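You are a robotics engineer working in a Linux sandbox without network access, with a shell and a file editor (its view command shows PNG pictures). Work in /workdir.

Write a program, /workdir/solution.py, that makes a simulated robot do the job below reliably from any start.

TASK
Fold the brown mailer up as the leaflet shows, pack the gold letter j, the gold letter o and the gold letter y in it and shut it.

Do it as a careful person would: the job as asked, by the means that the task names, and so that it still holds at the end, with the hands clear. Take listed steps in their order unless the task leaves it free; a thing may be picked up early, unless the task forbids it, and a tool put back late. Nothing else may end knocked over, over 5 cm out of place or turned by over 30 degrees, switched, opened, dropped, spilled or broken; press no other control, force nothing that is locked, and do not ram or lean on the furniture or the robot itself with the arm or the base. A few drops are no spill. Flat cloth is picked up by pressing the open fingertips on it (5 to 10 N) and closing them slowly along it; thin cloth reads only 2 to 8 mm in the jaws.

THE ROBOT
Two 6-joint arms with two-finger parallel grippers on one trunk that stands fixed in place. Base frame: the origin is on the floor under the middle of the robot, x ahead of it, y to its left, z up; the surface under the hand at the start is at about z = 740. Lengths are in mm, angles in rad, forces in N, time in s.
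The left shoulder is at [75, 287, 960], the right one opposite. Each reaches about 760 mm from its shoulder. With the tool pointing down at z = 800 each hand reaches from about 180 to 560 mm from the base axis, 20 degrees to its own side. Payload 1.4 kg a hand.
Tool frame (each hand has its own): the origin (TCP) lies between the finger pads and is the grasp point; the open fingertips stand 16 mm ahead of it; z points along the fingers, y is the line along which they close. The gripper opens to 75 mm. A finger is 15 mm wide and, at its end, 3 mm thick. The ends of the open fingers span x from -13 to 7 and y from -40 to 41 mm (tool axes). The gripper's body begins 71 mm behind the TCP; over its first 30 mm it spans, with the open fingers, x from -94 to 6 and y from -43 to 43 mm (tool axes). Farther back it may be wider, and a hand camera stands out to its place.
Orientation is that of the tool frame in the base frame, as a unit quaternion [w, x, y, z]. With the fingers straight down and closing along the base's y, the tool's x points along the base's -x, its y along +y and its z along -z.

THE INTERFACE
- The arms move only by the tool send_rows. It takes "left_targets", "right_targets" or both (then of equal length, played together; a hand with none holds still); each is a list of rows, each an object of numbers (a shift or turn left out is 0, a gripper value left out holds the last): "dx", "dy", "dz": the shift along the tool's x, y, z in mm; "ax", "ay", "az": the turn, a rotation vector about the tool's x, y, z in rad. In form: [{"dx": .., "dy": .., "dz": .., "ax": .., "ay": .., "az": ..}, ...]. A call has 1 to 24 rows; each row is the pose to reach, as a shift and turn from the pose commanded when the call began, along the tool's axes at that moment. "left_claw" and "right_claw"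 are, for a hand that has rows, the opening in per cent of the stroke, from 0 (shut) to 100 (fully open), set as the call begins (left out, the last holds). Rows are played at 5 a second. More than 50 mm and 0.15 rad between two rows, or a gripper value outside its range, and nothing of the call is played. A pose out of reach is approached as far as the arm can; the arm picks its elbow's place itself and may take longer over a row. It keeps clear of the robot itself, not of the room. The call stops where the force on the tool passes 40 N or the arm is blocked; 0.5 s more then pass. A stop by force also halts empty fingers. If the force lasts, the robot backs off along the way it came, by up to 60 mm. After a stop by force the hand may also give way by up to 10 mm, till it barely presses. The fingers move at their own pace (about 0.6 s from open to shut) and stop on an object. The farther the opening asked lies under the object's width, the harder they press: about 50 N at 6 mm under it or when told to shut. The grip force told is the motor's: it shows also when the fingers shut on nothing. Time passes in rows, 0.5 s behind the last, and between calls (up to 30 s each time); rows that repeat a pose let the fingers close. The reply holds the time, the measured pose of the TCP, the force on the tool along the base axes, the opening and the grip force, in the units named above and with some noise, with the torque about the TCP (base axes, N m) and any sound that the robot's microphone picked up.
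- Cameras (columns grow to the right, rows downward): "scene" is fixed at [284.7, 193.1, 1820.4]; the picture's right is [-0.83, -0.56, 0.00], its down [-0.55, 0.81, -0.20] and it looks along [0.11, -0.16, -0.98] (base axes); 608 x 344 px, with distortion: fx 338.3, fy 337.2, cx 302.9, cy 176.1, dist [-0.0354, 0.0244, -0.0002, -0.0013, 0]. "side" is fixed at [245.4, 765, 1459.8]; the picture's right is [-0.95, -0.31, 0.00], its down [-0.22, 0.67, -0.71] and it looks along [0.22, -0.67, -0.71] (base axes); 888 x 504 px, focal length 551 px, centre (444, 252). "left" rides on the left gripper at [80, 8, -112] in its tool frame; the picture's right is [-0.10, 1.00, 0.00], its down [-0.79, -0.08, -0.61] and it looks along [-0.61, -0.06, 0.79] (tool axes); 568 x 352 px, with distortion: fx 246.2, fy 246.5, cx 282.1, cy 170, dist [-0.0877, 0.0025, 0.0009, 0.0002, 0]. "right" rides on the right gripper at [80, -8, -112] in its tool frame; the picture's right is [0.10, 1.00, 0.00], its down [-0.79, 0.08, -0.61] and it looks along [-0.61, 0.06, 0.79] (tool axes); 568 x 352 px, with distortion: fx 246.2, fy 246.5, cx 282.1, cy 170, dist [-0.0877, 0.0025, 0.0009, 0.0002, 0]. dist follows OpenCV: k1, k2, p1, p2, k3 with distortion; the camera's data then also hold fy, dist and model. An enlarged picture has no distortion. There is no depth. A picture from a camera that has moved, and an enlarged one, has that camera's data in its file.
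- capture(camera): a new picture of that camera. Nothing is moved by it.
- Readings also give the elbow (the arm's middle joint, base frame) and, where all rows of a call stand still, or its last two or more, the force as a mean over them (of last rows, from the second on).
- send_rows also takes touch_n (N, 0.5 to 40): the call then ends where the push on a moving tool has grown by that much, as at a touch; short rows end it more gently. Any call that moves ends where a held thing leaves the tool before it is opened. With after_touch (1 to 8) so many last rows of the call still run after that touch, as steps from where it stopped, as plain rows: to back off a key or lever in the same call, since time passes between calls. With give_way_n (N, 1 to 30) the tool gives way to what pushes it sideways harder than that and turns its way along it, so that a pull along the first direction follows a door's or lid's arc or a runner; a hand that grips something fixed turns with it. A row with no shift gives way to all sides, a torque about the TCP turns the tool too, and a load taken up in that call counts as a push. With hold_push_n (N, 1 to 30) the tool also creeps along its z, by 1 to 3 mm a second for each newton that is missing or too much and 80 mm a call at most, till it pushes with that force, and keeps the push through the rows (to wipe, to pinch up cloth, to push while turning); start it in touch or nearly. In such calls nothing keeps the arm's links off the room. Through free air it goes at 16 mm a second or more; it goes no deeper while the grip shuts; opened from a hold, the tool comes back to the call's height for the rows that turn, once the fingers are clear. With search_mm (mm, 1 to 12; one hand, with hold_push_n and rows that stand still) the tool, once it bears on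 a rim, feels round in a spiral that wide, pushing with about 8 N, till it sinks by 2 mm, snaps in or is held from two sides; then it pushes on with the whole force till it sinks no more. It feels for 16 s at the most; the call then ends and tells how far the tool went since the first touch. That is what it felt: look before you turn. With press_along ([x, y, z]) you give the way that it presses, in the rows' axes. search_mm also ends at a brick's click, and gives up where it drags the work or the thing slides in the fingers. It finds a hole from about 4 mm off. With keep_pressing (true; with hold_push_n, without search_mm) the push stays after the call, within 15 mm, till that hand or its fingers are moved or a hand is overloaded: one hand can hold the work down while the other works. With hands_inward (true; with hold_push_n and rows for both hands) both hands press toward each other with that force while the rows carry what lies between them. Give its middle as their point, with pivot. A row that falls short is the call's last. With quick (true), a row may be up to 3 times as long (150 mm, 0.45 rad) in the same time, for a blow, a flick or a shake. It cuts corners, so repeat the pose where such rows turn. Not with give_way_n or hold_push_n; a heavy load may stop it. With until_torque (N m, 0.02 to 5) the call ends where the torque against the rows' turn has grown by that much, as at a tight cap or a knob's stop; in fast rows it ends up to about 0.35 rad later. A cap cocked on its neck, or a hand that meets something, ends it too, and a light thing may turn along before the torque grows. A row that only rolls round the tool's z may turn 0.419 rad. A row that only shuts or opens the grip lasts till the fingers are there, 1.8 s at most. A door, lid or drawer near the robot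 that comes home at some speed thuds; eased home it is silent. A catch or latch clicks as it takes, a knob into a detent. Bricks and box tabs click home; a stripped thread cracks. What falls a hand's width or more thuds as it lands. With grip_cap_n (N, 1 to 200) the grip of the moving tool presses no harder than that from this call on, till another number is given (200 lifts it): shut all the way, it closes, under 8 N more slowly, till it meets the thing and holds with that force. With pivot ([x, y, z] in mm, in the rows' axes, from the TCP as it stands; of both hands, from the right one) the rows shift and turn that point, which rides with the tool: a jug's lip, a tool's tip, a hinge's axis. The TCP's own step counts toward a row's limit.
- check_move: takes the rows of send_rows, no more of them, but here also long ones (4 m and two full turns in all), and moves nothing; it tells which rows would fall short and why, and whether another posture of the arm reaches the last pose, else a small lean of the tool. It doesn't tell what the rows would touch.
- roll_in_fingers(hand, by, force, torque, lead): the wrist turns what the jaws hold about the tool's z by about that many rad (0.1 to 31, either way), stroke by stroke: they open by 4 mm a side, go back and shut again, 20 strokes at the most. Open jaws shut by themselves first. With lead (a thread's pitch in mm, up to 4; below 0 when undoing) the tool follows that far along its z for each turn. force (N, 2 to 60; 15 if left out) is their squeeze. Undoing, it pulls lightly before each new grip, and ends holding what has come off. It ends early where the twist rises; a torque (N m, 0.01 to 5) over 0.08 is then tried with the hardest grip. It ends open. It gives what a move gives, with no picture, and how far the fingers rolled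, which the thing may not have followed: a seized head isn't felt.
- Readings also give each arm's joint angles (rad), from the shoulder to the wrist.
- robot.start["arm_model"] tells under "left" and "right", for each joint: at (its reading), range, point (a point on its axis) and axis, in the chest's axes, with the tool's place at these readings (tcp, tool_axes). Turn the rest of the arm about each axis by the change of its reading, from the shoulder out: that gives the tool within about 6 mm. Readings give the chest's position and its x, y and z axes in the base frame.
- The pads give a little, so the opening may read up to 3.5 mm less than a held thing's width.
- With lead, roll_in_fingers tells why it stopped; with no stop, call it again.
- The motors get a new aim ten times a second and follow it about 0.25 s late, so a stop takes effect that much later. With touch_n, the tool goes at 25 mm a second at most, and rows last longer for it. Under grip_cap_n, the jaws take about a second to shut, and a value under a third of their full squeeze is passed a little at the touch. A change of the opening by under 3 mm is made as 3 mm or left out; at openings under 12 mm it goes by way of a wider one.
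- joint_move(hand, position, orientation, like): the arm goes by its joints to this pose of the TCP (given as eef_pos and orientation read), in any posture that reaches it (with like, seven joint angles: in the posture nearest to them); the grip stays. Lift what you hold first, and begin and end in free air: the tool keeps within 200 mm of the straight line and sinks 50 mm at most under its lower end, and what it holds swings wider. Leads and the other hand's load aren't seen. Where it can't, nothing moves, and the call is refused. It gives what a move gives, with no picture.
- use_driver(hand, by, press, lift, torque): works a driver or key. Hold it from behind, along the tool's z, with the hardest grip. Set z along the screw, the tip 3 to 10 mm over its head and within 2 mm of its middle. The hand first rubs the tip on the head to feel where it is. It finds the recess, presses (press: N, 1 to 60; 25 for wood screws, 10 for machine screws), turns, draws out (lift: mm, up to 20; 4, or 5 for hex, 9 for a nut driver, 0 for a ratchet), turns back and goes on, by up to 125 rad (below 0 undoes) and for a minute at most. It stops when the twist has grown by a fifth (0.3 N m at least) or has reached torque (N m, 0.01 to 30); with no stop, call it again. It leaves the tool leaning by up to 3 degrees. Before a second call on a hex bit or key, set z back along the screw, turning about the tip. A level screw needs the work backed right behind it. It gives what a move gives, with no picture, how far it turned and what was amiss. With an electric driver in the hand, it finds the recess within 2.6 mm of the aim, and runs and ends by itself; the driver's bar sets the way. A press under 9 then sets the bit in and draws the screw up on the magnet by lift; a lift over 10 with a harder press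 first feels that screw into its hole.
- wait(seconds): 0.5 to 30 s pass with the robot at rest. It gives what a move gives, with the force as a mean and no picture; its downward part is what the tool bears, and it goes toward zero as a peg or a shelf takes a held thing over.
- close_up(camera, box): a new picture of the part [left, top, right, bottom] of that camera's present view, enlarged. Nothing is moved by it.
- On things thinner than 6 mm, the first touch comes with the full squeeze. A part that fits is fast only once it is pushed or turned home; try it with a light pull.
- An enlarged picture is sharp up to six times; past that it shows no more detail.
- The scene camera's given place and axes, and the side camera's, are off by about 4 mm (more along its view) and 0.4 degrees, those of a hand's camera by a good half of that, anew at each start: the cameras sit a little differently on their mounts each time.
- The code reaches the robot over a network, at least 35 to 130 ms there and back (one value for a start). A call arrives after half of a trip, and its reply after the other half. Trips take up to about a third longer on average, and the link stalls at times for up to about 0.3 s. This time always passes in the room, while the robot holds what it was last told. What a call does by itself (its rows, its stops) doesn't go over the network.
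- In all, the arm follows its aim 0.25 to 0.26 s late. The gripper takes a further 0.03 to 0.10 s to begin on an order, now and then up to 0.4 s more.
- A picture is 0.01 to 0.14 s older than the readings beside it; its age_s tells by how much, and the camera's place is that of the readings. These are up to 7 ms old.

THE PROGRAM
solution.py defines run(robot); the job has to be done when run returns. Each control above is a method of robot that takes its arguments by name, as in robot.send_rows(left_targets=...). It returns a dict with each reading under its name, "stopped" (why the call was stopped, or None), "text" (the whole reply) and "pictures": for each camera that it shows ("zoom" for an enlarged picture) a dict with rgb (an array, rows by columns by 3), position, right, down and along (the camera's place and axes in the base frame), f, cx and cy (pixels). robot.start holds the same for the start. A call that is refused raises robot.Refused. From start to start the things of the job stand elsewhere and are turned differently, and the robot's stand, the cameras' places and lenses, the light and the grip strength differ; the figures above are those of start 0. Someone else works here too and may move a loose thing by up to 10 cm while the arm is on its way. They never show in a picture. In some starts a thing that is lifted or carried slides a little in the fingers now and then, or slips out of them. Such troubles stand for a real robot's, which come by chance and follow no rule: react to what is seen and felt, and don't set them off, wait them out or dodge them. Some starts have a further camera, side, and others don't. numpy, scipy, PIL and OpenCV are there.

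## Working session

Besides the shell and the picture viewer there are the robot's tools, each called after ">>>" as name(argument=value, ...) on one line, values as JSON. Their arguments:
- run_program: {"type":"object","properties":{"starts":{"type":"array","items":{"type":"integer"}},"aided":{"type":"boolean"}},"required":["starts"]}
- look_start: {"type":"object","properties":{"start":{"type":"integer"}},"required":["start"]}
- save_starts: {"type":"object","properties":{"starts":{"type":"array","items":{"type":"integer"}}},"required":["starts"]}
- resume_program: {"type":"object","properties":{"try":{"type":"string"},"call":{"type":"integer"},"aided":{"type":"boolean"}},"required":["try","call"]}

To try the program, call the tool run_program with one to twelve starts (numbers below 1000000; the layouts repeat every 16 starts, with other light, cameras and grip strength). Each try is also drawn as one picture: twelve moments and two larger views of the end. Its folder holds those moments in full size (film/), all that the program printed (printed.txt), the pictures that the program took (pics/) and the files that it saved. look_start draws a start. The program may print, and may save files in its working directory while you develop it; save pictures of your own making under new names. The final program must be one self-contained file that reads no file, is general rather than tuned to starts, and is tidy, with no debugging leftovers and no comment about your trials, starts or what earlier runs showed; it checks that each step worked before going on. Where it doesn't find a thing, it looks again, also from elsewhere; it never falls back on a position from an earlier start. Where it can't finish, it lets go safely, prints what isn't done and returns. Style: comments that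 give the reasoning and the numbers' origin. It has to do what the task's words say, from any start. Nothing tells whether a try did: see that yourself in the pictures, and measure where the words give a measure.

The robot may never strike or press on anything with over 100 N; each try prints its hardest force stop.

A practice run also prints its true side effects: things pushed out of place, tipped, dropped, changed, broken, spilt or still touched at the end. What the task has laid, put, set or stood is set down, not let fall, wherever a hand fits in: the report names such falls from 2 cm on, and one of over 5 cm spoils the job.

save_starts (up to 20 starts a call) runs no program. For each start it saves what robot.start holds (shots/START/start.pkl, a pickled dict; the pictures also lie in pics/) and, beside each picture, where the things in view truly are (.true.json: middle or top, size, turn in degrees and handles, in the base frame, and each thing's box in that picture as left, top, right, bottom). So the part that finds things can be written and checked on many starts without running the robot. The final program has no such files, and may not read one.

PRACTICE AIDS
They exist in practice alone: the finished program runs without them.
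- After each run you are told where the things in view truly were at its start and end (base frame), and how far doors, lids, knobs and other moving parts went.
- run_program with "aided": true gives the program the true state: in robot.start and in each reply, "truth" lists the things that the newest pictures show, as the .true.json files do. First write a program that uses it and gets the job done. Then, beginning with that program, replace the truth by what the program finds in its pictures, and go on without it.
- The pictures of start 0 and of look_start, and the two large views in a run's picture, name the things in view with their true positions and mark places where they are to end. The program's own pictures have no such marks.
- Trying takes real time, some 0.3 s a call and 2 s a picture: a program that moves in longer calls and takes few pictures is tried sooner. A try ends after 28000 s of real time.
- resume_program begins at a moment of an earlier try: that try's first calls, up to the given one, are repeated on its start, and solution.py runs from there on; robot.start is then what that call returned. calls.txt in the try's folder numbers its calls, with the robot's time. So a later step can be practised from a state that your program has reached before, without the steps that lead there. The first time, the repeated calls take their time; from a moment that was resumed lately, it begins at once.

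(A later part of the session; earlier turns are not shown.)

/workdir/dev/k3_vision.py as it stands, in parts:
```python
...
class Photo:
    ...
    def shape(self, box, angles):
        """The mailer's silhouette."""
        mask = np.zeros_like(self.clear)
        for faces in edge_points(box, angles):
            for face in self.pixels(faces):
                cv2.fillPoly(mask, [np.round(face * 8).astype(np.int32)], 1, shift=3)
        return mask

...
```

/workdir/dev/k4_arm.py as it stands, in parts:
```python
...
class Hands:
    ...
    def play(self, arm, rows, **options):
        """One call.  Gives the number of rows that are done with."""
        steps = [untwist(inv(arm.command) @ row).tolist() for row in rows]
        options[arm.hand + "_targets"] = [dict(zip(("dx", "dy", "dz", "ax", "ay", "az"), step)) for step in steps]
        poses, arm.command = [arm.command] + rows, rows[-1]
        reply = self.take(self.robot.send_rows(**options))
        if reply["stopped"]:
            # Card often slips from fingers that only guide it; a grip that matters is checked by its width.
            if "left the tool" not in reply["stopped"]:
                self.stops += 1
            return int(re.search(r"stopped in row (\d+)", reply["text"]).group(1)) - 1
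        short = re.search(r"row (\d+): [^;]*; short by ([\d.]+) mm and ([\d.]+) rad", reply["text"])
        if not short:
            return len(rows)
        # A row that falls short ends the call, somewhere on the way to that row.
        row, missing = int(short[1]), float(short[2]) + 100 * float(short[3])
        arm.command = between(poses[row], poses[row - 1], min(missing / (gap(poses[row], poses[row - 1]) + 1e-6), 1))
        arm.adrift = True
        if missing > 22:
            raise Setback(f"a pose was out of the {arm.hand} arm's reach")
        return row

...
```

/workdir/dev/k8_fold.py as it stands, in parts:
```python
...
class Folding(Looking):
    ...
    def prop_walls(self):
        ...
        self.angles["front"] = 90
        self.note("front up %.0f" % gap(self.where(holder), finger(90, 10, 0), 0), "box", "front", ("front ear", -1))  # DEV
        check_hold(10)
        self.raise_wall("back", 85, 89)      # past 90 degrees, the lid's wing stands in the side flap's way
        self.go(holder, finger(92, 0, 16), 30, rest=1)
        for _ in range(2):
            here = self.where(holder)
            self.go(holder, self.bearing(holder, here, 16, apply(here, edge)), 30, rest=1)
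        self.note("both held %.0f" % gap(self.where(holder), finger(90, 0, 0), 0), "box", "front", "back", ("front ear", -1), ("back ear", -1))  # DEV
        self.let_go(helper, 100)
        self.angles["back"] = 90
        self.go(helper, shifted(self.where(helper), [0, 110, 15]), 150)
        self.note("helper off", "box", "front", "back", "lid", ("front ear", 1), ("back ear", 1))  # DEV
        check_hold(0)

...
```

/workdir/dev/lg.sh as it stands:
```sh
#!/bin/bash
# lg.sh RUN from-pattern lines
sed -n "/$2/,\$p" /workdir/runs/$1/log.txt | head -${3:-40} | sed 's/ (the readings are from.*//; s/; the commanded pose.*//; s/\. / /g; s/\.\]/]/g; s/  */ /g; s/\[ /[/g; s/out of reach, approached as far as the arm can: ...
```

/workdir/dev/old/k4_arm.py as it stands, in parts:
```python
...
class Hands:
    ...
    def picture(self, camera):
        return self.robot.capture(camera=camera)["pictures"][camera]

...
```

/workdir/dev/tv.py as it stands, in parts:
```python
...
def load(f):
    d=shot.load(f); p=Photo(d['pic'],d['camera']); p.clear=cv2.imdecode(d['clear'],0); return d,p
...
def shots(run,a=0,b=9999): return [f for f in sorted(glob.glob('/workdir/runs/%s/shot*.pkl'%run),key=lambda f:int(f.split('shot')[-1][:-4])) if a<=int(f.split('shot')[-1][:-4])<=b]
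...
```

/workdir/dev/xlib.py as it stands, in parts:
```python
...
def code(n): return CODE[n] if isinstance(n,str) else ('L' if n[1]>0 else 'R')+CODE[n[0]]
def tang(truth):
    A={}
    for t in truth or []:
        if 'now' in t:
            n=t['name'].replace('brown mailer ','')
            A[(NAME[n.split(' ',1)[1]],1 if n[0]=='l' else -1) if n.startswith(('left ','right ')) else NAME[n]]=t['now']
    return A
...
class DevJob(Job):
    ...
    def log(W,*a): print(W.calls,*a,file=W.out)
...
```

View /workdir/pics/n.png

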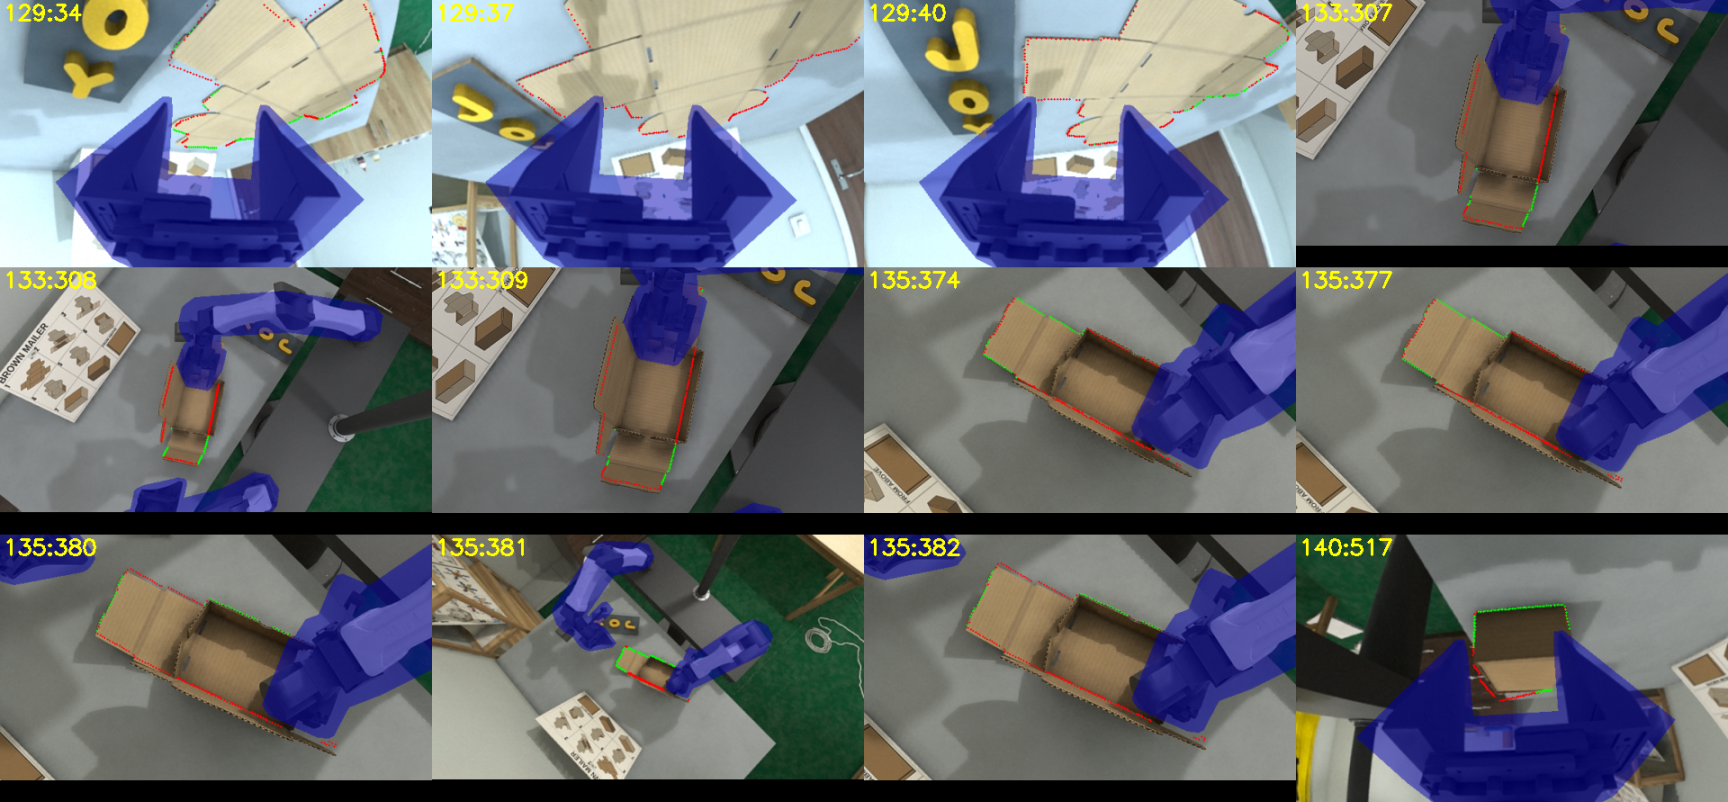

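```bash
cd /workdir; for s in 130 132 134 136 137 138 140 142 143; do echo "== $s"; grep -E " palm | closed | pressed | jaws |heard|seat_tabs|kept build" runs/056_start$s/log.txt | head -24 | sed -E 's/: the force on the tool.*//; s/\. / /g; s/\.\]/]/g; s/  */ /g; s/\[ /[/g; s/box\[[^]]*\]//; s/ [LR]o=(89|90|91)//; s/ t0//; s/stopped in row/STOP/; s/ \((left|right) hand\)//; s/== kept build_//' | awk '{$1=""; print}' | cut -c1-90; done
```

```text
== 130
 palm l [21 87 29] F [-0 -0 1] w 39.7 Li=59 Lt=98
 closed l [23 86 29] F [-4 3 5] w 18.6 Li=90 Lt=79
 * heard: click, click
 pressed l [25 92 23] F [-12 1 29] w 8.6 Li=100 Lt=80
 jaws 10.0 l [23 92 17] F [-3 2 19] w 10.2 Li=86 Lt=94
 left_wall t=604 Lt=93 Lfe=90 Li=86 Lbe=90
 palm r [20 -85 30] F [-1 0 0] w 40.3 t1 Ri=52 Rt=98
 closed r [22 -86 32] F [2 1 2] w 18.9 Ri=85 Rt=83
 pressed r [23 -92 28] F [-7 -1 21] w 8.6 Ri=108 Rt=72
 * heard: click, click
 jaws 10.0 r [23 -91 15] F [-2 -1 18] w 10.2 Ri=86 Rt=94
 right_wall t=670 Lt=92 Lfe=90 Li=87 Lbe=90
== 132
 palm l [22 86 29] F [-0 0 2] w 39.8 Li=56 Lt=98
 * STOP 3: the held thing left the tool; the commanded pose is now the measured one ['roll
 closed l [26 91 30] F [-1 -1 3] w 12.9 Li=105 Lt=70
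 pressed l [24 94 27] F [-12 3 30] w 8.5 Li=111 Lt=69
 * | STOP 1
 jaws 10.0 l [22 92 20] F [-3 1 19] w 10.3 Li=103 Lt=77
 jaws 0.0 l [22 92 20] F [-4 2 20] w 8.5 Li=102 Lt=78
 * heard: click, click |
 jaws 9.4 l [23 92 20] F [-6 3 23] w 9.9 Li=100 Lt=80
 left_wall t=572 Lt=80 Lfe=90 Li=99 Lbe=90
 palm r [15 -92 24] F [-1 0 1] w 40.5 Ri=61 Rt=97
 * | STOP 3: the held thing left the tool; the commanded pose is now the measured one ['ro
 closed r [20 -95 24] F [-2 -0 1] w 13.8 Ri=108 Rt=70
 pressed r [19 -95 22] F [-9 -4 18] w 8.5 Ri=110 Rt=70
 * | STOP 2
 * | STOP 4: the held thing left the tool; the commanded pose is now the measured one ['ro
 jaws 10.0 r [22 -94 18] F [-6 -4 17] w 10.1 Ri=110 Rt=69
 jaws 0.0 r [22 -94 18] F [-6 -3 18] w 8.5 Ri=111 Rt=69
 jaws 9.4 r [23 -93 19] F [-6 -4 18] w 10.6 Ri=110 Rt=69
 jaws 0.0 r [24 -93 19] F [-4 -2 17] w 8.5 Ri=112 Rt=68
 jaws 10.6 r [25 -93 20] F [-1 -2 18] w 9.7 Ri=110 Rt=68
 * heard: click, click |
 jaws 16.0 r [25 -90 18] F [-5 -2 16] w 16.1 Ri=93 Rt=87
 right_wall t=648 Lt=80 Lfe=90 Li=100 Lbe=90
== 134
 palm l [20 88 28] F [0 -1 1] w 39.8 Li=61 Lt=98
 closed l [24 87 29] F [-2 2 4] w 16.9 Li=94 Lt=77
 pressed l [27 89 23] F [-12 2 28] w 8.8 Li=107 Lt=73
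 * heard: click, click |
 jaws 10.0 l [26 89 20] F [-5 3 22] w 10.7 Li=88 Lt=92
 left_wall t=629 Lt=92 Lfe=90 Li=88 Lbe=90
 palm r [18 -85 27] F [-3 -0 1] w 39.8 Ri=54 Rt=98
 closed r [20 -89 29] F [-2 -1 2] w 16.3 Ri=98 Rt=74
 pressed r [19 -92 24] F [-8 -3 23] w 8.5 Ri=106 Rt=74
 * heard: click, click | | STOP 2
 jaws 10.0 r [21 -91 16] F [-4 -2 20] w 10.0 Ri=86 Rt=94
 right_wall t=697 Lt=91 Lfe=90 Li=88 Lbe=90
== 136
 palm l [20 87 29] F [-1 -0 2] w 39.8 Li=61 Lt=97
 * STOP 3: the held thing left the tool; the commanded pose is now the measured one ['roll
 closed l [24 91 27] F [-2 2 1] w 13.7 Li=108 Lt=69
 pressed l [22 93 19] F [-11 2 30] w 8.4 Li=110 Lt=70
 jaws 10.0 l [25 91 26] F [1 -1 1] w 10.3 Li=109 Lt=70
 jaws 0.0 l [26 92 26] F [-1 0 2] w 8.4 Li=110 Lt=70
 jaws 9.4 l [25 91 26] F [0 1 0] w 9.3 Li=110 Lt=70
 jaws 0.0 l [26 92 26] F [-0 -1 1] w 8.4 Li=110 Lt=70
 jaws 10.6 l [25 91 26] F [0 1 -1] w 10.3 Li=110 Lt=69
 jaws 16.0 l [25 91 26] F [-0 -0 0] w 16.5 Li=107 Lt=69
 jaws 9.7 l [25 91 26] F [-0 -0 2] w 10.0 Li=110 Lt=69
 palm l [26 91 31] F [1 -0 0] w 40.0 Li=88 Lt=75
 * STOP 3: the held thing left the tool; the commanded pose is now the measured one ['roll
 closed l [22 93 25] F [0 -0 2] w 14.2 Li=109 Lt=69
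 pressed l [19 92 17] F [-11 3 30] w 8.4 Li=110 Lt=70
 jaws 10.0 l [23 90 25] F [-0 0 1] w 10.3 Li=110 Lt=69
 jaws 0.0 l [23 91 25] F [-0 -1 1] w 8.5 Li=110 Lt=70
 jaws 9.4 l [23 91 25] F [0 0 2] w 10.0 Li=110 Lt=69
 jaws 0.0 l [23 91 25] F [-0 1 1] w 8.2 Li=111 Lt=70
 jaws 10.6 l [23 90 25] F [-0 -1 -0] w 10.3 Li=110 Lt=69
 jaws 16.0 l [24 90 25] F [1 0 0] w 16.3 Li=110 Lt=69
 jaws 9.7 l [23 90 25] F [0 -1 -0] w 9.9 Li=110 Lt=69
 palm l [24 92 30] F [1 -0 0] w 39.9 Li=110 Lt=69
 closed l [23 89 30] F [-1 -0 3] w 14.2 Li=103 Lt=72
== 137
 palm l [21 85 29] F [-1 -1 2] w 39.6 Li=58 Lt=98
 * STOP 3: the held thing left the tool; the commanded pose is now the measured one ['roll
 closed l [23 90 28] F [0 -1 1] w 14.2 Li=104 Lt=71
 pressed l [22 92 24] F [-10 0 27] w 8.4 Li=111 Lt=69
 * | STOP 2
 jaws 10.0 l [24 92 20] F [-3 0 19] w 9.6 Li=108 Lt=72
 jaws 0.0 l [24 92 20] F [-4 -0 20] w 8.4 Li=107 Lt=73
 jaws 9.4 l [25 92 19] F [-2 3 18] w 9.8 Li=102 Lt=78
 jaws 0.0 l [25 92 19] F [-3 1 18] w 8.4 Li=101 Lt=79
 * heard: click, click |
 jaws 10.6 l [25 92 19] F [-5 2 22] w 11.0 Li=100 Lt=80
 left_wall t=584 Lt=80 Lfe=90 Li=100 Lbe=90
 palm r [17 -90 23] F [1 2 0] w 39.6 Ri=61 Rt=98
 closed r [19 -92 24] F [-2 0 2] w 15.1 Ri=103 Rt=71
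 pressed r [19 -95 21] F [-7 -2 19] w 8.9 Ri=112 Rt=68
 * | STOP 2
 jaws 10.0 r [20 -93 18] F [-6 -1 18] w 10.6 Ri=110 Rt=69
 jaws 0.0 r [20 -94 18] F [-7 -1 19] w 8.6 Ri=110 Rt=70
 * heard: click, click |
 jaws 9.4 r [22 -93 16] F [-5 -1 17] w 9.6 Ri=90 Rt=91
 * | STOP 6: the held thing left the tool; the commanded pose is now the measured one ['ro
 right_wall t=656 Lt=80 Lfe=90 Li=100 Lbe=90
== 138
 palm l [20 86 29] F [-1 -0 1] w 39.8 Li=60 Lt=98
 closed l [24 87 30] F [-3 1 8] w 16.0 Li=97 Lt=75
 pressed l [27 90 26] F [-10 2 26] w 8.8 Li=109 Lt=72
 * heard: click, click
 jaws 10.0 l [24 90 18] F [-3 1 17] w 10.5 Li=87 Lt=93
 left_wall t=630 Lt=92 Lfe=90 Li=87 Lbe=90
 palm r [20 -85 30] F [-3 -1 2] w 39.8 Ri=52 Rt=98
 * STOP 3: the held thing left the tool; the commanded pose is now the measured one ['roll
 closed r [23 -93 28] F [-4 -2 0] w 14.3 Ri=110 Rt=69
 pressed r [23 -93 24] F [-5 -2 19] w 8.5 Ri=111 Rt=69
 * | STOP 2
 jaws 10.0 r [24 -92 17] F [-5 -2 18] w 10.5 Ri=110 Rt=69
 jaws 0.0 r [24 -92 17] F [-2 -2 17] w 8.5 Ri=112 Rt=68
 * | STOP 4
 jaws 9.4 r [27 -90 18] F [-2 -2 17] w 8.5 Ri=110 Rt=70
 jaws 0.0 r [27 -90 18] F [-2 -2 16] w 8.5 Ri=110 Rt=70
 jaws 10.6 r [27 -89 18] F [-4 -2 17] w 10.9 Ri=110 Rt=69
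 jaws 16.0 r [27 -87 18] F [-4 -1 16] w 16.0 Ri=109 Rt=70
 * | STOP 4: the held thing left the tool; the commanded pose is now the measured one ['ro
 jaws 9.7 r [27 -88 18] F [-7 -4 18] w 8.5 Ri=109 Rt=71
 * heard: click, click |
 palm r [20 -93 19] F [1 1 -1] w 39.4 Ri=96 Rt=84
 closed r [20 -93 18] F [1 -0 -0] w 13.6 Ri=96 Rt=84
 pressed r [19 -92 14] F [-7 -2 21] w 8.5 Ri=96 Rt=84
== 140
 palm l [21 86 29] F [-0 -1 1] w 39.6 Li=61 Lt=98
 closed l [25 88 30] F [-4 2 6] w 15.2 Li=99 Lt=73
 pressed l [24 92 25] F [-11 2 27] w 8.2 Li=111 Lt=69
 * | STOP 1
 * | STOP 5: the held thing left the tool; the commanded pose is now the measured one ['ro
 jaws 10.0 l [26 94 21] F [-4 -1 20] w 9.2 Li=108 Lt=72
 jaws 0.0 l [26 94 21] F [-5 1 21] w 8.6 Li=107 Lt=73
 jaws 9.4 l [26 93 21] F [-5 2 24] w 10.6 Li=109 Lt=69
 jaws 0.0 l [26 94 21] F [-4 1 21] w 8.6 Li=110 Lt=70
 jaws 10.6 l [27 93 21] F [-3 1 21] w 10.9 Li=110 Lt=69
 jaws 16.0 l [27 91 21] F [-3 -1 20] w 15.8 Li=109 Lt=70
 jaws 9.7 l [27 93 21] F [-4 3 23] w 10.6 Li=110 Lt=69
 palm l [19 96 23] F [-1 0 -1] w 39.6 Li=109 Lt=70
 closed l [19 95 23] F [-1 -0 1] w 13.9 Li=109 Lt=69
 pressed l [17 96 18] F [-13 3 31] w 8.2 Li=110 Lt=70
 * | STOP 1
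 jaws 10.0 l [19 95 17] F [-8 2 31] w 10.6 Li=110 Lt=69
 jaws 0.0 l [20 95 17] F [-7 2 28] w 8.6 Li=109 Lt=71
 jaws 9.4 l [20 95 17] F [-8 3 32] w 10.2 Li=110 Lt=69
 jaws 0.0 l [20 95 17] F [-7 3 29] w 8.6 Li=110 Lt=70
 jaws 10.6 l [20 95 17] F [-7 2 30] w 10.6 Li=110 Lt=69
 jaws 16.0 l [20 93 17] F [-7 0 29] w 15.5 Li=109 Lt=70
 jaws 9.7 l [21 95 17] F [-7 4 30] w 10.6 Li=110 Lt=69
 palm l [17 95 20] F [-0 -0 1] w 39.6 Li=109 Lt=69
== 142
 palm l [19 86 28] F [-1 -1 1] w 39.7 Li=62 Lt=97
 closed l [22 86 29] F [-2 1 4] w 16.1 Li=96 Lt=76
 pressed l [22 89 23] F [-11 2 28] w 8.6 Li=111 Lt=69
 * | STOP 2
 jaws 10.0 l [25 89 20] F [-8 -2 24] w 8.4 Li=111 Lt=69
 jaws 0.0 l [25 89 20] F [-6 -1 24] w 8.4 Li=111 Lt=70
 jaws 9.4 l [25 88 19] F [-6 1 25] w 10.2 Li=110 Lt=69
 jaws 0.0 l [25 89 19] F [-6 2 25] w 8.6 Li=110 Lt=70
 jaws 10.6 l [26 89 19] F [-4 1 22] w 10.6 Li=102 Lt=77
 jaws 16.0 l [26 86 19] F [-3 -0 20] w 15.5 Li=100 Lt=80
 * heard: click, click |
 jaws 9.7 l [26 88 18] F [-3 1 22] w 10.3 Li=99 Lt=81
 left_wall t=597 Lt=82 Lfe=90 Li=98 Lbe=90
 palm r [17 -89 24] F [-1 1 1] w 40.5 Ri=59 Rt=97
 closed r [20 -92 25] F [-1 0 4] w 15.5 Ri=101 Rt=72
 pressed r [20 -94 20] F [-9 -2 22] w 8.9 Ri=110 Rt=70
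 * | STOP 2
 jaws 10.0 r [21 -93 15] F [-5 -1 19] w 10.6 Ri=110 Rt=69
 jaws 0.0 r [21 -93 15] F [-5 -2 19] w 8.6 Ri=110 Rt=70
 jaws 9.4 r [21 -91 15] F [-6 -4 19] w 8.8 Ri=110 Rt=70
 jaws 0.0 r [22 -92 15] F [-4 -4 18] w 8.6 Ri=110 Rt=70
 * heard: click, click |
 jaws 10.6 r [22 -91 13] F [-5 -2 17] w 10.7 Ri=90 Rt=90
 right_wall t=671 Lt=82 Lfe=90 Li=98 Lbe=90
== 143
 palm l [21 86 28] F [-1 -1 1] w 39.8 Li=59 Lt=98
 closed l [24 86 29] F [-4 2 5] w 18.6 Li=88 Lt=80
 pressed l [24 92 25] F [-10 1 27] w 8.5 Li=105 Lt=75
 * heard: click, click | | STOP 2
 jaws 10.0 l [21 91 17] F [-4 -1 15] w 9.5 Li=87 Lt=93
 left_wall t=635 Lt=93 Lfe=90 Li=86 Lbe=90
 palm r [17 -88 24] F [-3 0 1] w 40.4 Ri=56 Rt=98
 * | STOP 3: the held thing left the tool; the commanded pose is now the measured one ['ro
 closed r [22 -95 23] F [2 0 -1] w 13.9 Ri=110 Rt=69
 pressed r [20 -94 18] F [-10 -4 19] w 8.5 Ri=109 Rt=71
 * | STOP 3
 jaws 10.0 r [21 -92 15] F [-6 -3 20] w 10.6 Ri=109 Rt=69
 jaws 0.0 r [20 -92 16] F [-6 -3 17] w 8.6 Ri=109 Rt=71
 jaws 9.4 r [23 -90 15] F [-9 -4 19] w 13.3 Ri=109 Rt=70
 * | STOP 1
 jaws 0.0 r [22 -90 16] F [-2 -2 18] w 8.6 Ri=111 Rt=69
 jaws 10.6 r [23 -89 16] F [-4 -3 18] w 11.3 Ri=110 Rt=69
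 jaws 16.0 r [24 -87 17] F [-2 -2 16] w 16.4 Ri=109 Rt=70
 jaws 9.7 r [24 -88 17] F [-4 -3 16] w 10.6 Ri=110 Rt=69
 palm r [22 -89 20] F [1 1 -0] w 39.6 Ri=109 Rt=69
 closed r [20 -91 20] F [-0 0 -0] w 13.6 Ri=109 Rt=69
 pressed r [17 -90 15] F [-6 -3 22] w 8.5 Ri=110 Rt=70
 jaws 10.0 r [19 -89 15] F [-7 -4 20] w 10.6 Ri=110 Rt=69
 jaws 0.0 r [20 -89 15] F [-3 -2 21] w 8.5 Ri=111 Rt=69
```

```bash
cd /workdir/dev
cat > t9.py <<'E'
from tv import *
import collections
for run in sorted(glob.glob('/workdir/runs/05[56]_start*'))+sorted(glob.glob('/workdir/runs/049_start*')):
    run=run.split('/')[-1]; out=collections.defaultdict(list)
    for f in shots(run,0,56):
        d,p=load(f)
        if d['call']<5: continue
        m=p.shape(d['box'],d['angles']); inn=cv2.erode(m,np.ones((15,15)))&p.clear; ring=(cv2.dilate(m,np.ones((41,41)))-cv2.dilate(m,np.ones((21,21))))&p.clear
        rgb=p.picture['rgb']
        if inn.sum()>500: out[d['kind']].append(np.r_[np.median(rgb[inn>0],0),np.median(rgb[ring>0],0),np.median((p.brown/p.grey)[inn>0])*100,np.median((p.brown/p.grey)[ring>0])*100])
    print(run[4:],' | '.join('%s %s'%(k[0],' '.join('%d'%x for x in sorted(v,key=lambda r:r[6]-max(r[7],0))[0])) for k,v in out.items()))
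E
python3 t9.py; dev=1; cd ..; dev/lg.sh 056_start136 " palm " 8 250
```

```text
start108 l 162 133 96 110 109 104 42 -1 | z 150 122 87 122 121 116 45 0 | r 144 121 88 100 99 95 40 -3
start109 l 189 164 121 140 144 135 40 -1 | z 160 130 90 112 110 102 45 0 | r 172 150 112 126 132 128 39 -2
start110 l 182 156 117 158 162 160 39 -3 | z 153 136 100 133 143 141 42 0 | r 202 174 129 163 167 161 38 -3
start111 l 184 153 109 140 138 130 40 -3 | z 164 139 101 128 131 126 43 0 | r 210 176 129 163 163 155 40 -3
start112 l 168 145 111 125 126 124 38 -3 | z 164 141 107 125 130 131 42 0 | r 169 156 128 137 153 163 32 -8
start113 l 156 133 104 142 149 155 39 -4 | z 132 114 88 110 117 122 43 0 | r 159 138 109 130 136 142 39 -3
start114 l 175 143 107 131 129 126 41 -3 | z 159 127 90 134 130 124 45 0 | r 193 173 132 149 154 148 38 -2
start115 l 157 133 98 142 144 142 40 -4 | z 143 116 81 121 119 112 45 -1 | r 170 149 113 134 140 134 39 -3
start118 l 214 174 128 187 179 170 41 -1 | z 202 162 115 152 146 136 44 0 | r 232 190 138 188 180 168 41 -1
start121 l 140 139 123 137 143 140 0 -2 | z 151 128 92 135 140 134 44 0
start122 l 172 152 118 137 146 149 39 -3 | z 162 141 102 135 143 140 43 0 | r 176 152 111 150 155 150 40 -3
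start123 l 179 152 114 158 161 160 40 -3 | z 159 133 99 129 130 130 43 -1 | r 186 166 128 151 152 152 37 -2
start129 l 191 173 140 173 186 195 35 -4 | z 182 160 128 155 164 171 40 0 | r 196 190 162 170 197 211 2 -42
start130 l 141 126 104 92 103 109 20 -26 | z 151 127 102 121 125 133 43 0 | r 157 139 115 124 120 123 37 -3
start132 l 146 126 91 135 142 136 41 -2 | z 146 117 81 122 119 111 46 0 | r 199 177 131 162 168 160 39 -1
start133 l 150 126 93 123 116 110 41 -3 | z 144 120 90 109 112 113 44 0 | r 163 142 113 125 119 123 38 -1
start134 l 214 184 128 148 150 134 41 0 | z 137 113 76 100 100 90 45 0 | r 168 144 100 134 129 117 42 -1
start135 l 173 152 109 149 157 150 39 -3 | z 162 137 97 135 138 131 43 0 | r 177 161 122 147 158 155 38 -2
start136 l 199 170 128 158 140 105 39 35 | z 184 159 118 159 165 163 42 0 | r 203 165 116 179 175 161 40 -3
start137 l 162 148 111 148 153 151 36 -1 | z 130 109 81 118 122 121 44 0 | r 162 137 103 131 134 133 40 -4
start138 l 222 187 145 184 183 175 38 -3 | z 169 137 99 142 138 134 44 0 | r 211 182 140 177 182 181 37 -3
start140 l 155 133 99 136 140 137 40 -3 | z 136 118 88 100 106 105 43 0 | r 169 149 112 134 137 134 38 -3
start142 l 142 123 102 128 135 147 34 -9 | z 143 124 99 120 128 137 42 0 | r 157 137 108 127 133 137 38 -3
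start143 l 146 135 98 101 109 104 37 -2 | z 144 123 88 106 110 105 43 0 | r 175 158 116 138 144 138 39 -2
start100 l 161 137 102 140 141 136 40 -4 | z 145 120 84 121 123 116 45 0 | r 175 147 109 143 140 127 41 -1
start101 l 174 144 105 129 128 123 41 -2 | z 154 130 93 116 118 114 43 0 | r 196 164 122 146 139 129 40 1
start102 l 48 52 54 124 134 136 0 -2 | z 149 120 86 112 110 106 45 0
start103 l 176 148 109 137 137 129 40 3 | z 168 146 109 137 145 145 42 0
start104 l 189 160 120 149 146 135 40 1 | z 181 152 111 154 155 150 43 0 | r 196 166 124 162 163 159 39 -3
start105 l 142 143 135 141 147 141 0 -1 | z 166 144 103 149 157 149 43 0
start106 l 178 158 113 122 131 123 38 -4 | z 153 132 97 129 136 133 43 0 | r 156 133 99 118 122 118 40 -4
start107 l 146 130 96 104 111 109 39 -2 | z 154 130 92 114 117 110 44 0 | r 55 54 51 141 143 133 0 -2
start96 l 145 129 101 123 131 135 37 -3 | z 155 130 99 121 124 127 43 0 | r 182 157 122 141 147 150 38 -3
start97 l 175 154 113 153 162 158 40 -4 | z 159 130 94 136 135 130 45 0 | r 163 141 104 127 129 124 39 -3
start98 l 171 154 125 148 156 142 37 2
start99 l 141 116 82 120 120 114 43 -2
319 palm l [20 87 29] F [-1 -0 2] w 39.8 box[393 189 23] t0 Lo=90 Li=61 Lt=97
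320 * stopped in row 3 (left hand): the held thing left the tool
322 closed l [24 91 27] F [-2 2 1] w 13.7 box[395 191 21] t0 Lo=90 Li=108 Lt=69
324 pressed l [22 93 19] F [-11 2 30] w 8.4 box[395 191 21] t0 Lo=90 Li=110 Lt=70
325 * left hand  (row 1: the arm can't take that pose from this posture; short by 0.0 mm and 0.122 rad) 
326 jaws 10.0 l [25 91 26] F [1 -1 1] w 10.3 box[395 191 21] t0 Lo=90 Li=109 Lt=70
327 jaws 0.0 l [26 92 26] F [-1 0 2] w 8.4 box[395 191 21] t0 Lo=90 Li=110 Lt=70
328 jaws 9.4 l [25 91 26] F [0 1 0] w 9.3 box[395 191 21] t0 Lo=90 Li=110 Lt=70
```

```bash
cd /workdir/dev; cat > t9.py <<'E'
from tv import *
import collections
np.set_printoptions(precision=2)
for run in sorted(glob.glob('/workdir/runs/05[56]_start*')):
    run=run.split('/')[-1]; out=collections.defaultdict(list)
    fs=shots(run)
    for f in fs[:20]+fs[20::5]:
        d,p=load(f)
        if d['call']<5: continue
        m=p.shape(d['box'],d['angles']); inn=cv2.erode(m,np.ones((15,15)))&p.clear; ring=(cv2.dilate(m,np.ones((41,41)))-cv2.dilate(m,np.ones((21,21))))&p.clear
        r,g,b=np.moveaxis(p.picture['rgb']+8.,2,0); hue=np.log(r/b); leaf=np.log(g/np.sqrt(r*b))
        if inn.sum()>500 and ring.sum()>500: out[d['kind']].append([np.median(hue[ring>0]),np.median(hue[inn>0])-np.median(hue[ring>0]),np.median(hue[-60:,200:370]),np.median(leaf[ring>0]),np.median(leaf[inn>0])-np.median(leaf[ring>0])])
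    print(run[9:],' | '.join('%s %s sd%d %d'%(k[0],' '.join('%d'%x for x in 100*np.median(v,0)),*(100*np.median(np.abs(v-np.median(v,0)),0)[[0,2]]*1.5)) for k,v in sorted(out.items()) if k!='scene'))
E
python3 t9.py
```

```text
108 l 4 45 9 1 4 sd0 0 | r 0 44 10 2 4 sd0 2 | z 4 47 5 1 4 sd0 0
109 l 0 44 4 3 4 sd0 1 | r -2 43 3 3 3 sd0 0 | z 8 45 9 2 4 sd0 2
110 l -1 43 3 2 4 sd0 0 | r 0 42 8 3 3 sd0 1 | z -5 45 -3 3 4 sd0 0
111 l 4 44 10 2 4 sd0 1 | r 3 43 8 2 4 sd0 0 | z 0 46 0 2 4 sd0 0
112 l -5 43 0 1 3 sd0 0 | r -16 42 -11 2 3 sd0 0 | z -4 45 -4 1 4 sd0 0
113 l -7 45 -3 0 4 sd0 0 | r -8 44 -4 0 4 sd0 0 | z -10 47 -10 1 3 sd0 3
114 l 2 44 7 0 4 sd0 1 | r -6 44 0 3 4 sd0 0 | z 7 46 8 0 4 sd0 1
115 l -1 45 4 1 4 sd0 0 | r -4 44 0 2 4 sd0 0 | z 6 46 6 2 4 sd0 0
118 l 8 43 13 0 4 sd0 1 | r 9 43 15 2 3 sd0 3 | z 10 43 9 1 4 sd0 0
121 l -1 44 3 3 4 sd0 1 | z 0 46 1 3 4 sd0 0
122 l -8 44 -4 1 4 sd0 1 | r -1 45 3 2 4 sd0 0 | z -3 46 -3 4 3 sd0 0
123 l -2 44 2 1 4 sd0 0 | r -6 43 -1 2 4 sd0 1 | z 0 46 0 0 4 sd0 0
129 l -12 43 -8 1 3 sd0 0 | r -23 41 -19 3 3 sd0 0 | z -9 43 -9 0 3 sd0 0
130 l -15 44 -12 0 3 sd0 1 | r -13 44 -6 0 3 sd0 1 | z -8 46 -7 -1 3 sd0 0
132 l 0 46 3 4 4 sd0 0 | r -3 44 1 4 4 sd0 2 | z 8 46 8 2 3 sd0 1
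133 l 0 45 5 1 3 sd0 1 | r -8 44 -4 0 4 sd0 1 | z -2 46 -2 0 3 sd0 0
134 l 5 44 9 5 4 sd1 0 | r 6 44 12 5 4 sd0 1 | z 8 46 8 4 3 sd0 1
135 l 0 44 4 5 4 sd0 1 | r -7 44 -3 4 4 sd0 0 | z 3 45 3 3 4 sd0 0
136 l 0 44 6 1 4 sd0 0 | r 10 43 15 3 3 sd0 1 | z -2 46 -1 2 4 sd0 0
137 l 0 45 2 2 3 sd0 0 | r -2 45 3 0 4 sd0 2 | z -2 46 -2 1 4 sd0 0
138 l 0 42 4 0 3 sd0 1 | r -3 43 4 1 3 sd0 1 | z 5 45 5 0 4 sd0 1
140 l -1 45 3 2 4 sd0 1 | r -5 44 0 3 3 sd0 0 | z -4 46 -5 2 3 sd0 0
142 l -13 45 -7 -1 3 sd0 0 | r -8 44 -4 0 3 sd0 1 | z -12 46 -11 0 3 sd0 2
143 l -7 44 -2 6 4 sd0 2 | r -3 44 1 5 4 sd0 0 | z 0 46 0 4 3 sd0 1
```

```bash
cd /workdir; for r in runs/055_start* runs/056_start*; do echo -n "${r#runs/05?_start} "; grep -E "both held|helper off" $r/log.txt | head -2 | sed -E 's/\. / /g; s/\.\]/]/g; s/  */ /g; s/\[ /[/g; s/box\[[^]]*\]//; s/ t0//; s/helper off.*w 30.[0-9]//;s/helper off.*w 29.[0-9]//; s/^[0-9]+ //; s/ w 6[0-9.]+//; s/both held//' | tr '\n' '|'; grep -E " up l" $r/log.txt | head -1 | sed -E 's/.*t[0-9] //'; done; cd dev; cat > t9.py <<'E'
from tv import *
for run in sorted(glob.glob('/workdir/runs/056_start*')):
    run=run.split('/')[-1]; out=[]
    L=open('/workdir/runs/'+run+'/log.txt').read().split('\n'); c=[int(l.split()[0]) for l in L if 'kept build_left' in l]
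    if not c: continue
    for f in shots(run,c[0]-1,c[0]+14):
        A=tang(shot.load(f)['truth']); out.append(' '.join('%s=%.1f'%(code(n),A[n]) for n in ('front','back',('rim',1),('inner',1)) if n in A))
    print(run[-3:],' | '.join(dict.fromkeys(out)))
E
python3 t9.py
```

```text
108  12 r [-3 -73 68] F [2 0 13]  Rbe=92 Rfe=89 B=92|  B=92 F=90 Lid=-2|Li=32 Lt=8 Lo=91
109  11 r [-2 -71 67] F [1 -0 15]  Rfe=87 Rbe=89 B=92|  B=92 F=89 Lid=-1|Li=31 Lt=7 Lo=93
110  8 r [-1 -61 68] F [-2 -1 15]  Rbe=85 Rfe=87 B=91|  B=91 F=90 Lid=-0|Li=34 Lt=8 Lo=90
111  8 r [-0 -65 68] F [-2 -1 15]  Rbe=94 Rfe=88 B=91|  B=91 F=91 Lid=-0|Li=32 Lt=8 Lo=92
112  10 r [-6 -65 67] F [1 0 15]  Rfe=84 Rbe=89 B=92|  F=89 B=92 Lid=-0|Li=31 Lt=7 Lo=93
113  16 r [-2 -78 67] F [1 -0 14]  Rbe=82 Rfe=84 B=92|  B=92 Lid=-1 F=88|Li=33 Lt=7 Lo=92
114  14 r [-2 -71 64] F [0 -0 14]  Rbe=88 Rfe=85 B=92|  B=92 Lid=-2 F=88|Li=31 Lt=7 Lo=93
115  8 r [-3 -67 69] F [1 -0 15]  Rbe=90 Rfe=85 B=92|  B=92 F=89 Lid=-1|Li=34 Lt=8 Lo=90
118 121 122 123  12 r [-3 -68 64] F [-1 -1 14]  Rfe=86 Rbe=90 B=91|  F=90 B=91 Lid=-0|Li=32 Lt=7 Lo=92
129 130  10 r [-2 -68 67] F [1 -0 14]  Rfe=90 Rbe=93 B=88|  F=88 B=88 Lid=-0|Li=31 Lt=7 Lo=92
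132  9 r [-3 -66 67] F [2 0 15]  Rbe=91 Rfe=87 B=90|  B=90 F=89 Lid=-0|Li=32 Lt=7 Lo=92
133  8 r [3 -68 69] F [-2 -0 12]  Rbe=83 Rfe=81 B=88|  B=88 Lid=-0 F=72|Li=30 Lt=7 Lo=92
134  7 r [-4 -65 69] F [-0 -0 14]  Rbe=97 Rfe=90 B=88|  B=88 F=87 Lid=-0|Li=32 Lt=7 Lo=92
135  11 r [-4 -70 68] F [2 0 13]  Rbe=92 Rfe=90 B=88|  B=88 F=84 Lid=-0|Li=31 Lt=7 Lo=92
136  9 r [-4 -66 68] F [-2 -1 15]  Rbe=93 Rfe=87 B=87|  B=87 F=85 Lid=0|Li=33 Lt=8 Lo=91
137  10 r [-2 -69 68] F [-1 0 14]  Rbe=91 Rfe=86 B=88|  B=88 F=87 Lid=0|Li=30 Lt=7 Lo=93
138  10 r [-2 -68 67] F [1 -1 15]  Rbe=93 Rfe=89 B=88|  B=88 F=87 Lid=0|Li=31 Lt=7 Lo=92
140  10 r [-3 -68 66] F [1 0 15]  Rfe=87 Rbe=91 B=88|  F=86 B=88 Lid=0|Li=31 Lt=7 Lo=91
142  11 r [-4 -66 65] F [-3 -0 15]  Rbe=88 Rfe=88 B=86|  B=86 F=85 Lid=-0|Li=32 Lt=7 Lo=92
143  11 r [-5 -64 66] F [-2 -1 15]  Rfe=88 Rbe=92 B=88|  F=88 B=88 Lid=-0|Li=32 Lt=8 Lo=91
130 Lt=93.1 Li=86.3 | F=88.2 B=88.1 Lt=93.1 Li=86.3 | F=88.2 B=88.0 Lt=93.1 Li=87.3 | F=88.2 B=88.0 Lt=93.0 Li=87.4
132 Lt=80.0 Li=99.4 | F=85.9 B=85.7 Lt=80.0 Li=99.4 | F=86.1 B=86.0 Lt=80.5 Li=99.8 | F=86.1 B=86.0 Lt=80.4 Li=99.9
134 Lt=91.9 Li=87.5 | F=87.2 B=88.4 Lt=91.9 Li=87.5 | F=87.2 B=88.4 Lt=92.2 Li=88.2
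135 Lt=79.9 Li=99.4 | F=85.9 B=85.7 Lt=79.9 Li=99.4 | F=86.0 B=85.8 Lt=80.1 Li=100.2 | F=86.1 B=85.8 Lt=80.1 Li=100.2 | F=86.1 B=85.9 Lt=80.1 Li=100.2
136 Lt=83.5 Li=95.9 | F=85.8 B=85.7 Lt=83.5 Li=95.9 | F=85.9 B=85.8 Lt=83.8 Li=96.6 | F=86.0 B=85.9 Lt=83.8 Li=96.6
137 Lt=79.6 Li=99.8 | F=85.8 B=85.6 Lt=79.6 Li=99.8 | F=86.0 B=85.8 Lt=79.8 Li=100.5 | F=86.1 B=85.9 Lt=79.8 Li=100.5
138 Lt=92.5 Li=87.0 | F=86.6 B=86.8 Lt=92.5 Li=87.0 | F=86.6 B=86.8 Lt=92.6 Li=87.8 | F=86.7 B=86.8 Lt=92.6 Li=87.8
140 Lt=85.9 Li=93.5 | F=85.8 B=85.7 Lt=85.9 Li=93.5 | F=86.2 B=85.9 Lt=85.7 Li=94.7 | F=86.2 B=86.0 Lt=85.6 Li=94.8
142 Lt=81.8 Li=97.6 | F=85.9 B=85.6 Lt=81.8 Li=97.6 | F=86.1 B=85.9 Lt=82.1 Li=98.3 | F=86.1 B=85.9 Lt=82.2 Li=98.2
143 Lt=93.2 Li=86.2 | F=87.2 B=87.8 Lt=93.2 Li=86.2 | F=87.2 B=87.8 Lt=93.2 Li=87.2 | F=87.3 B=87.8 Lt=93.1 Li=87.3
```

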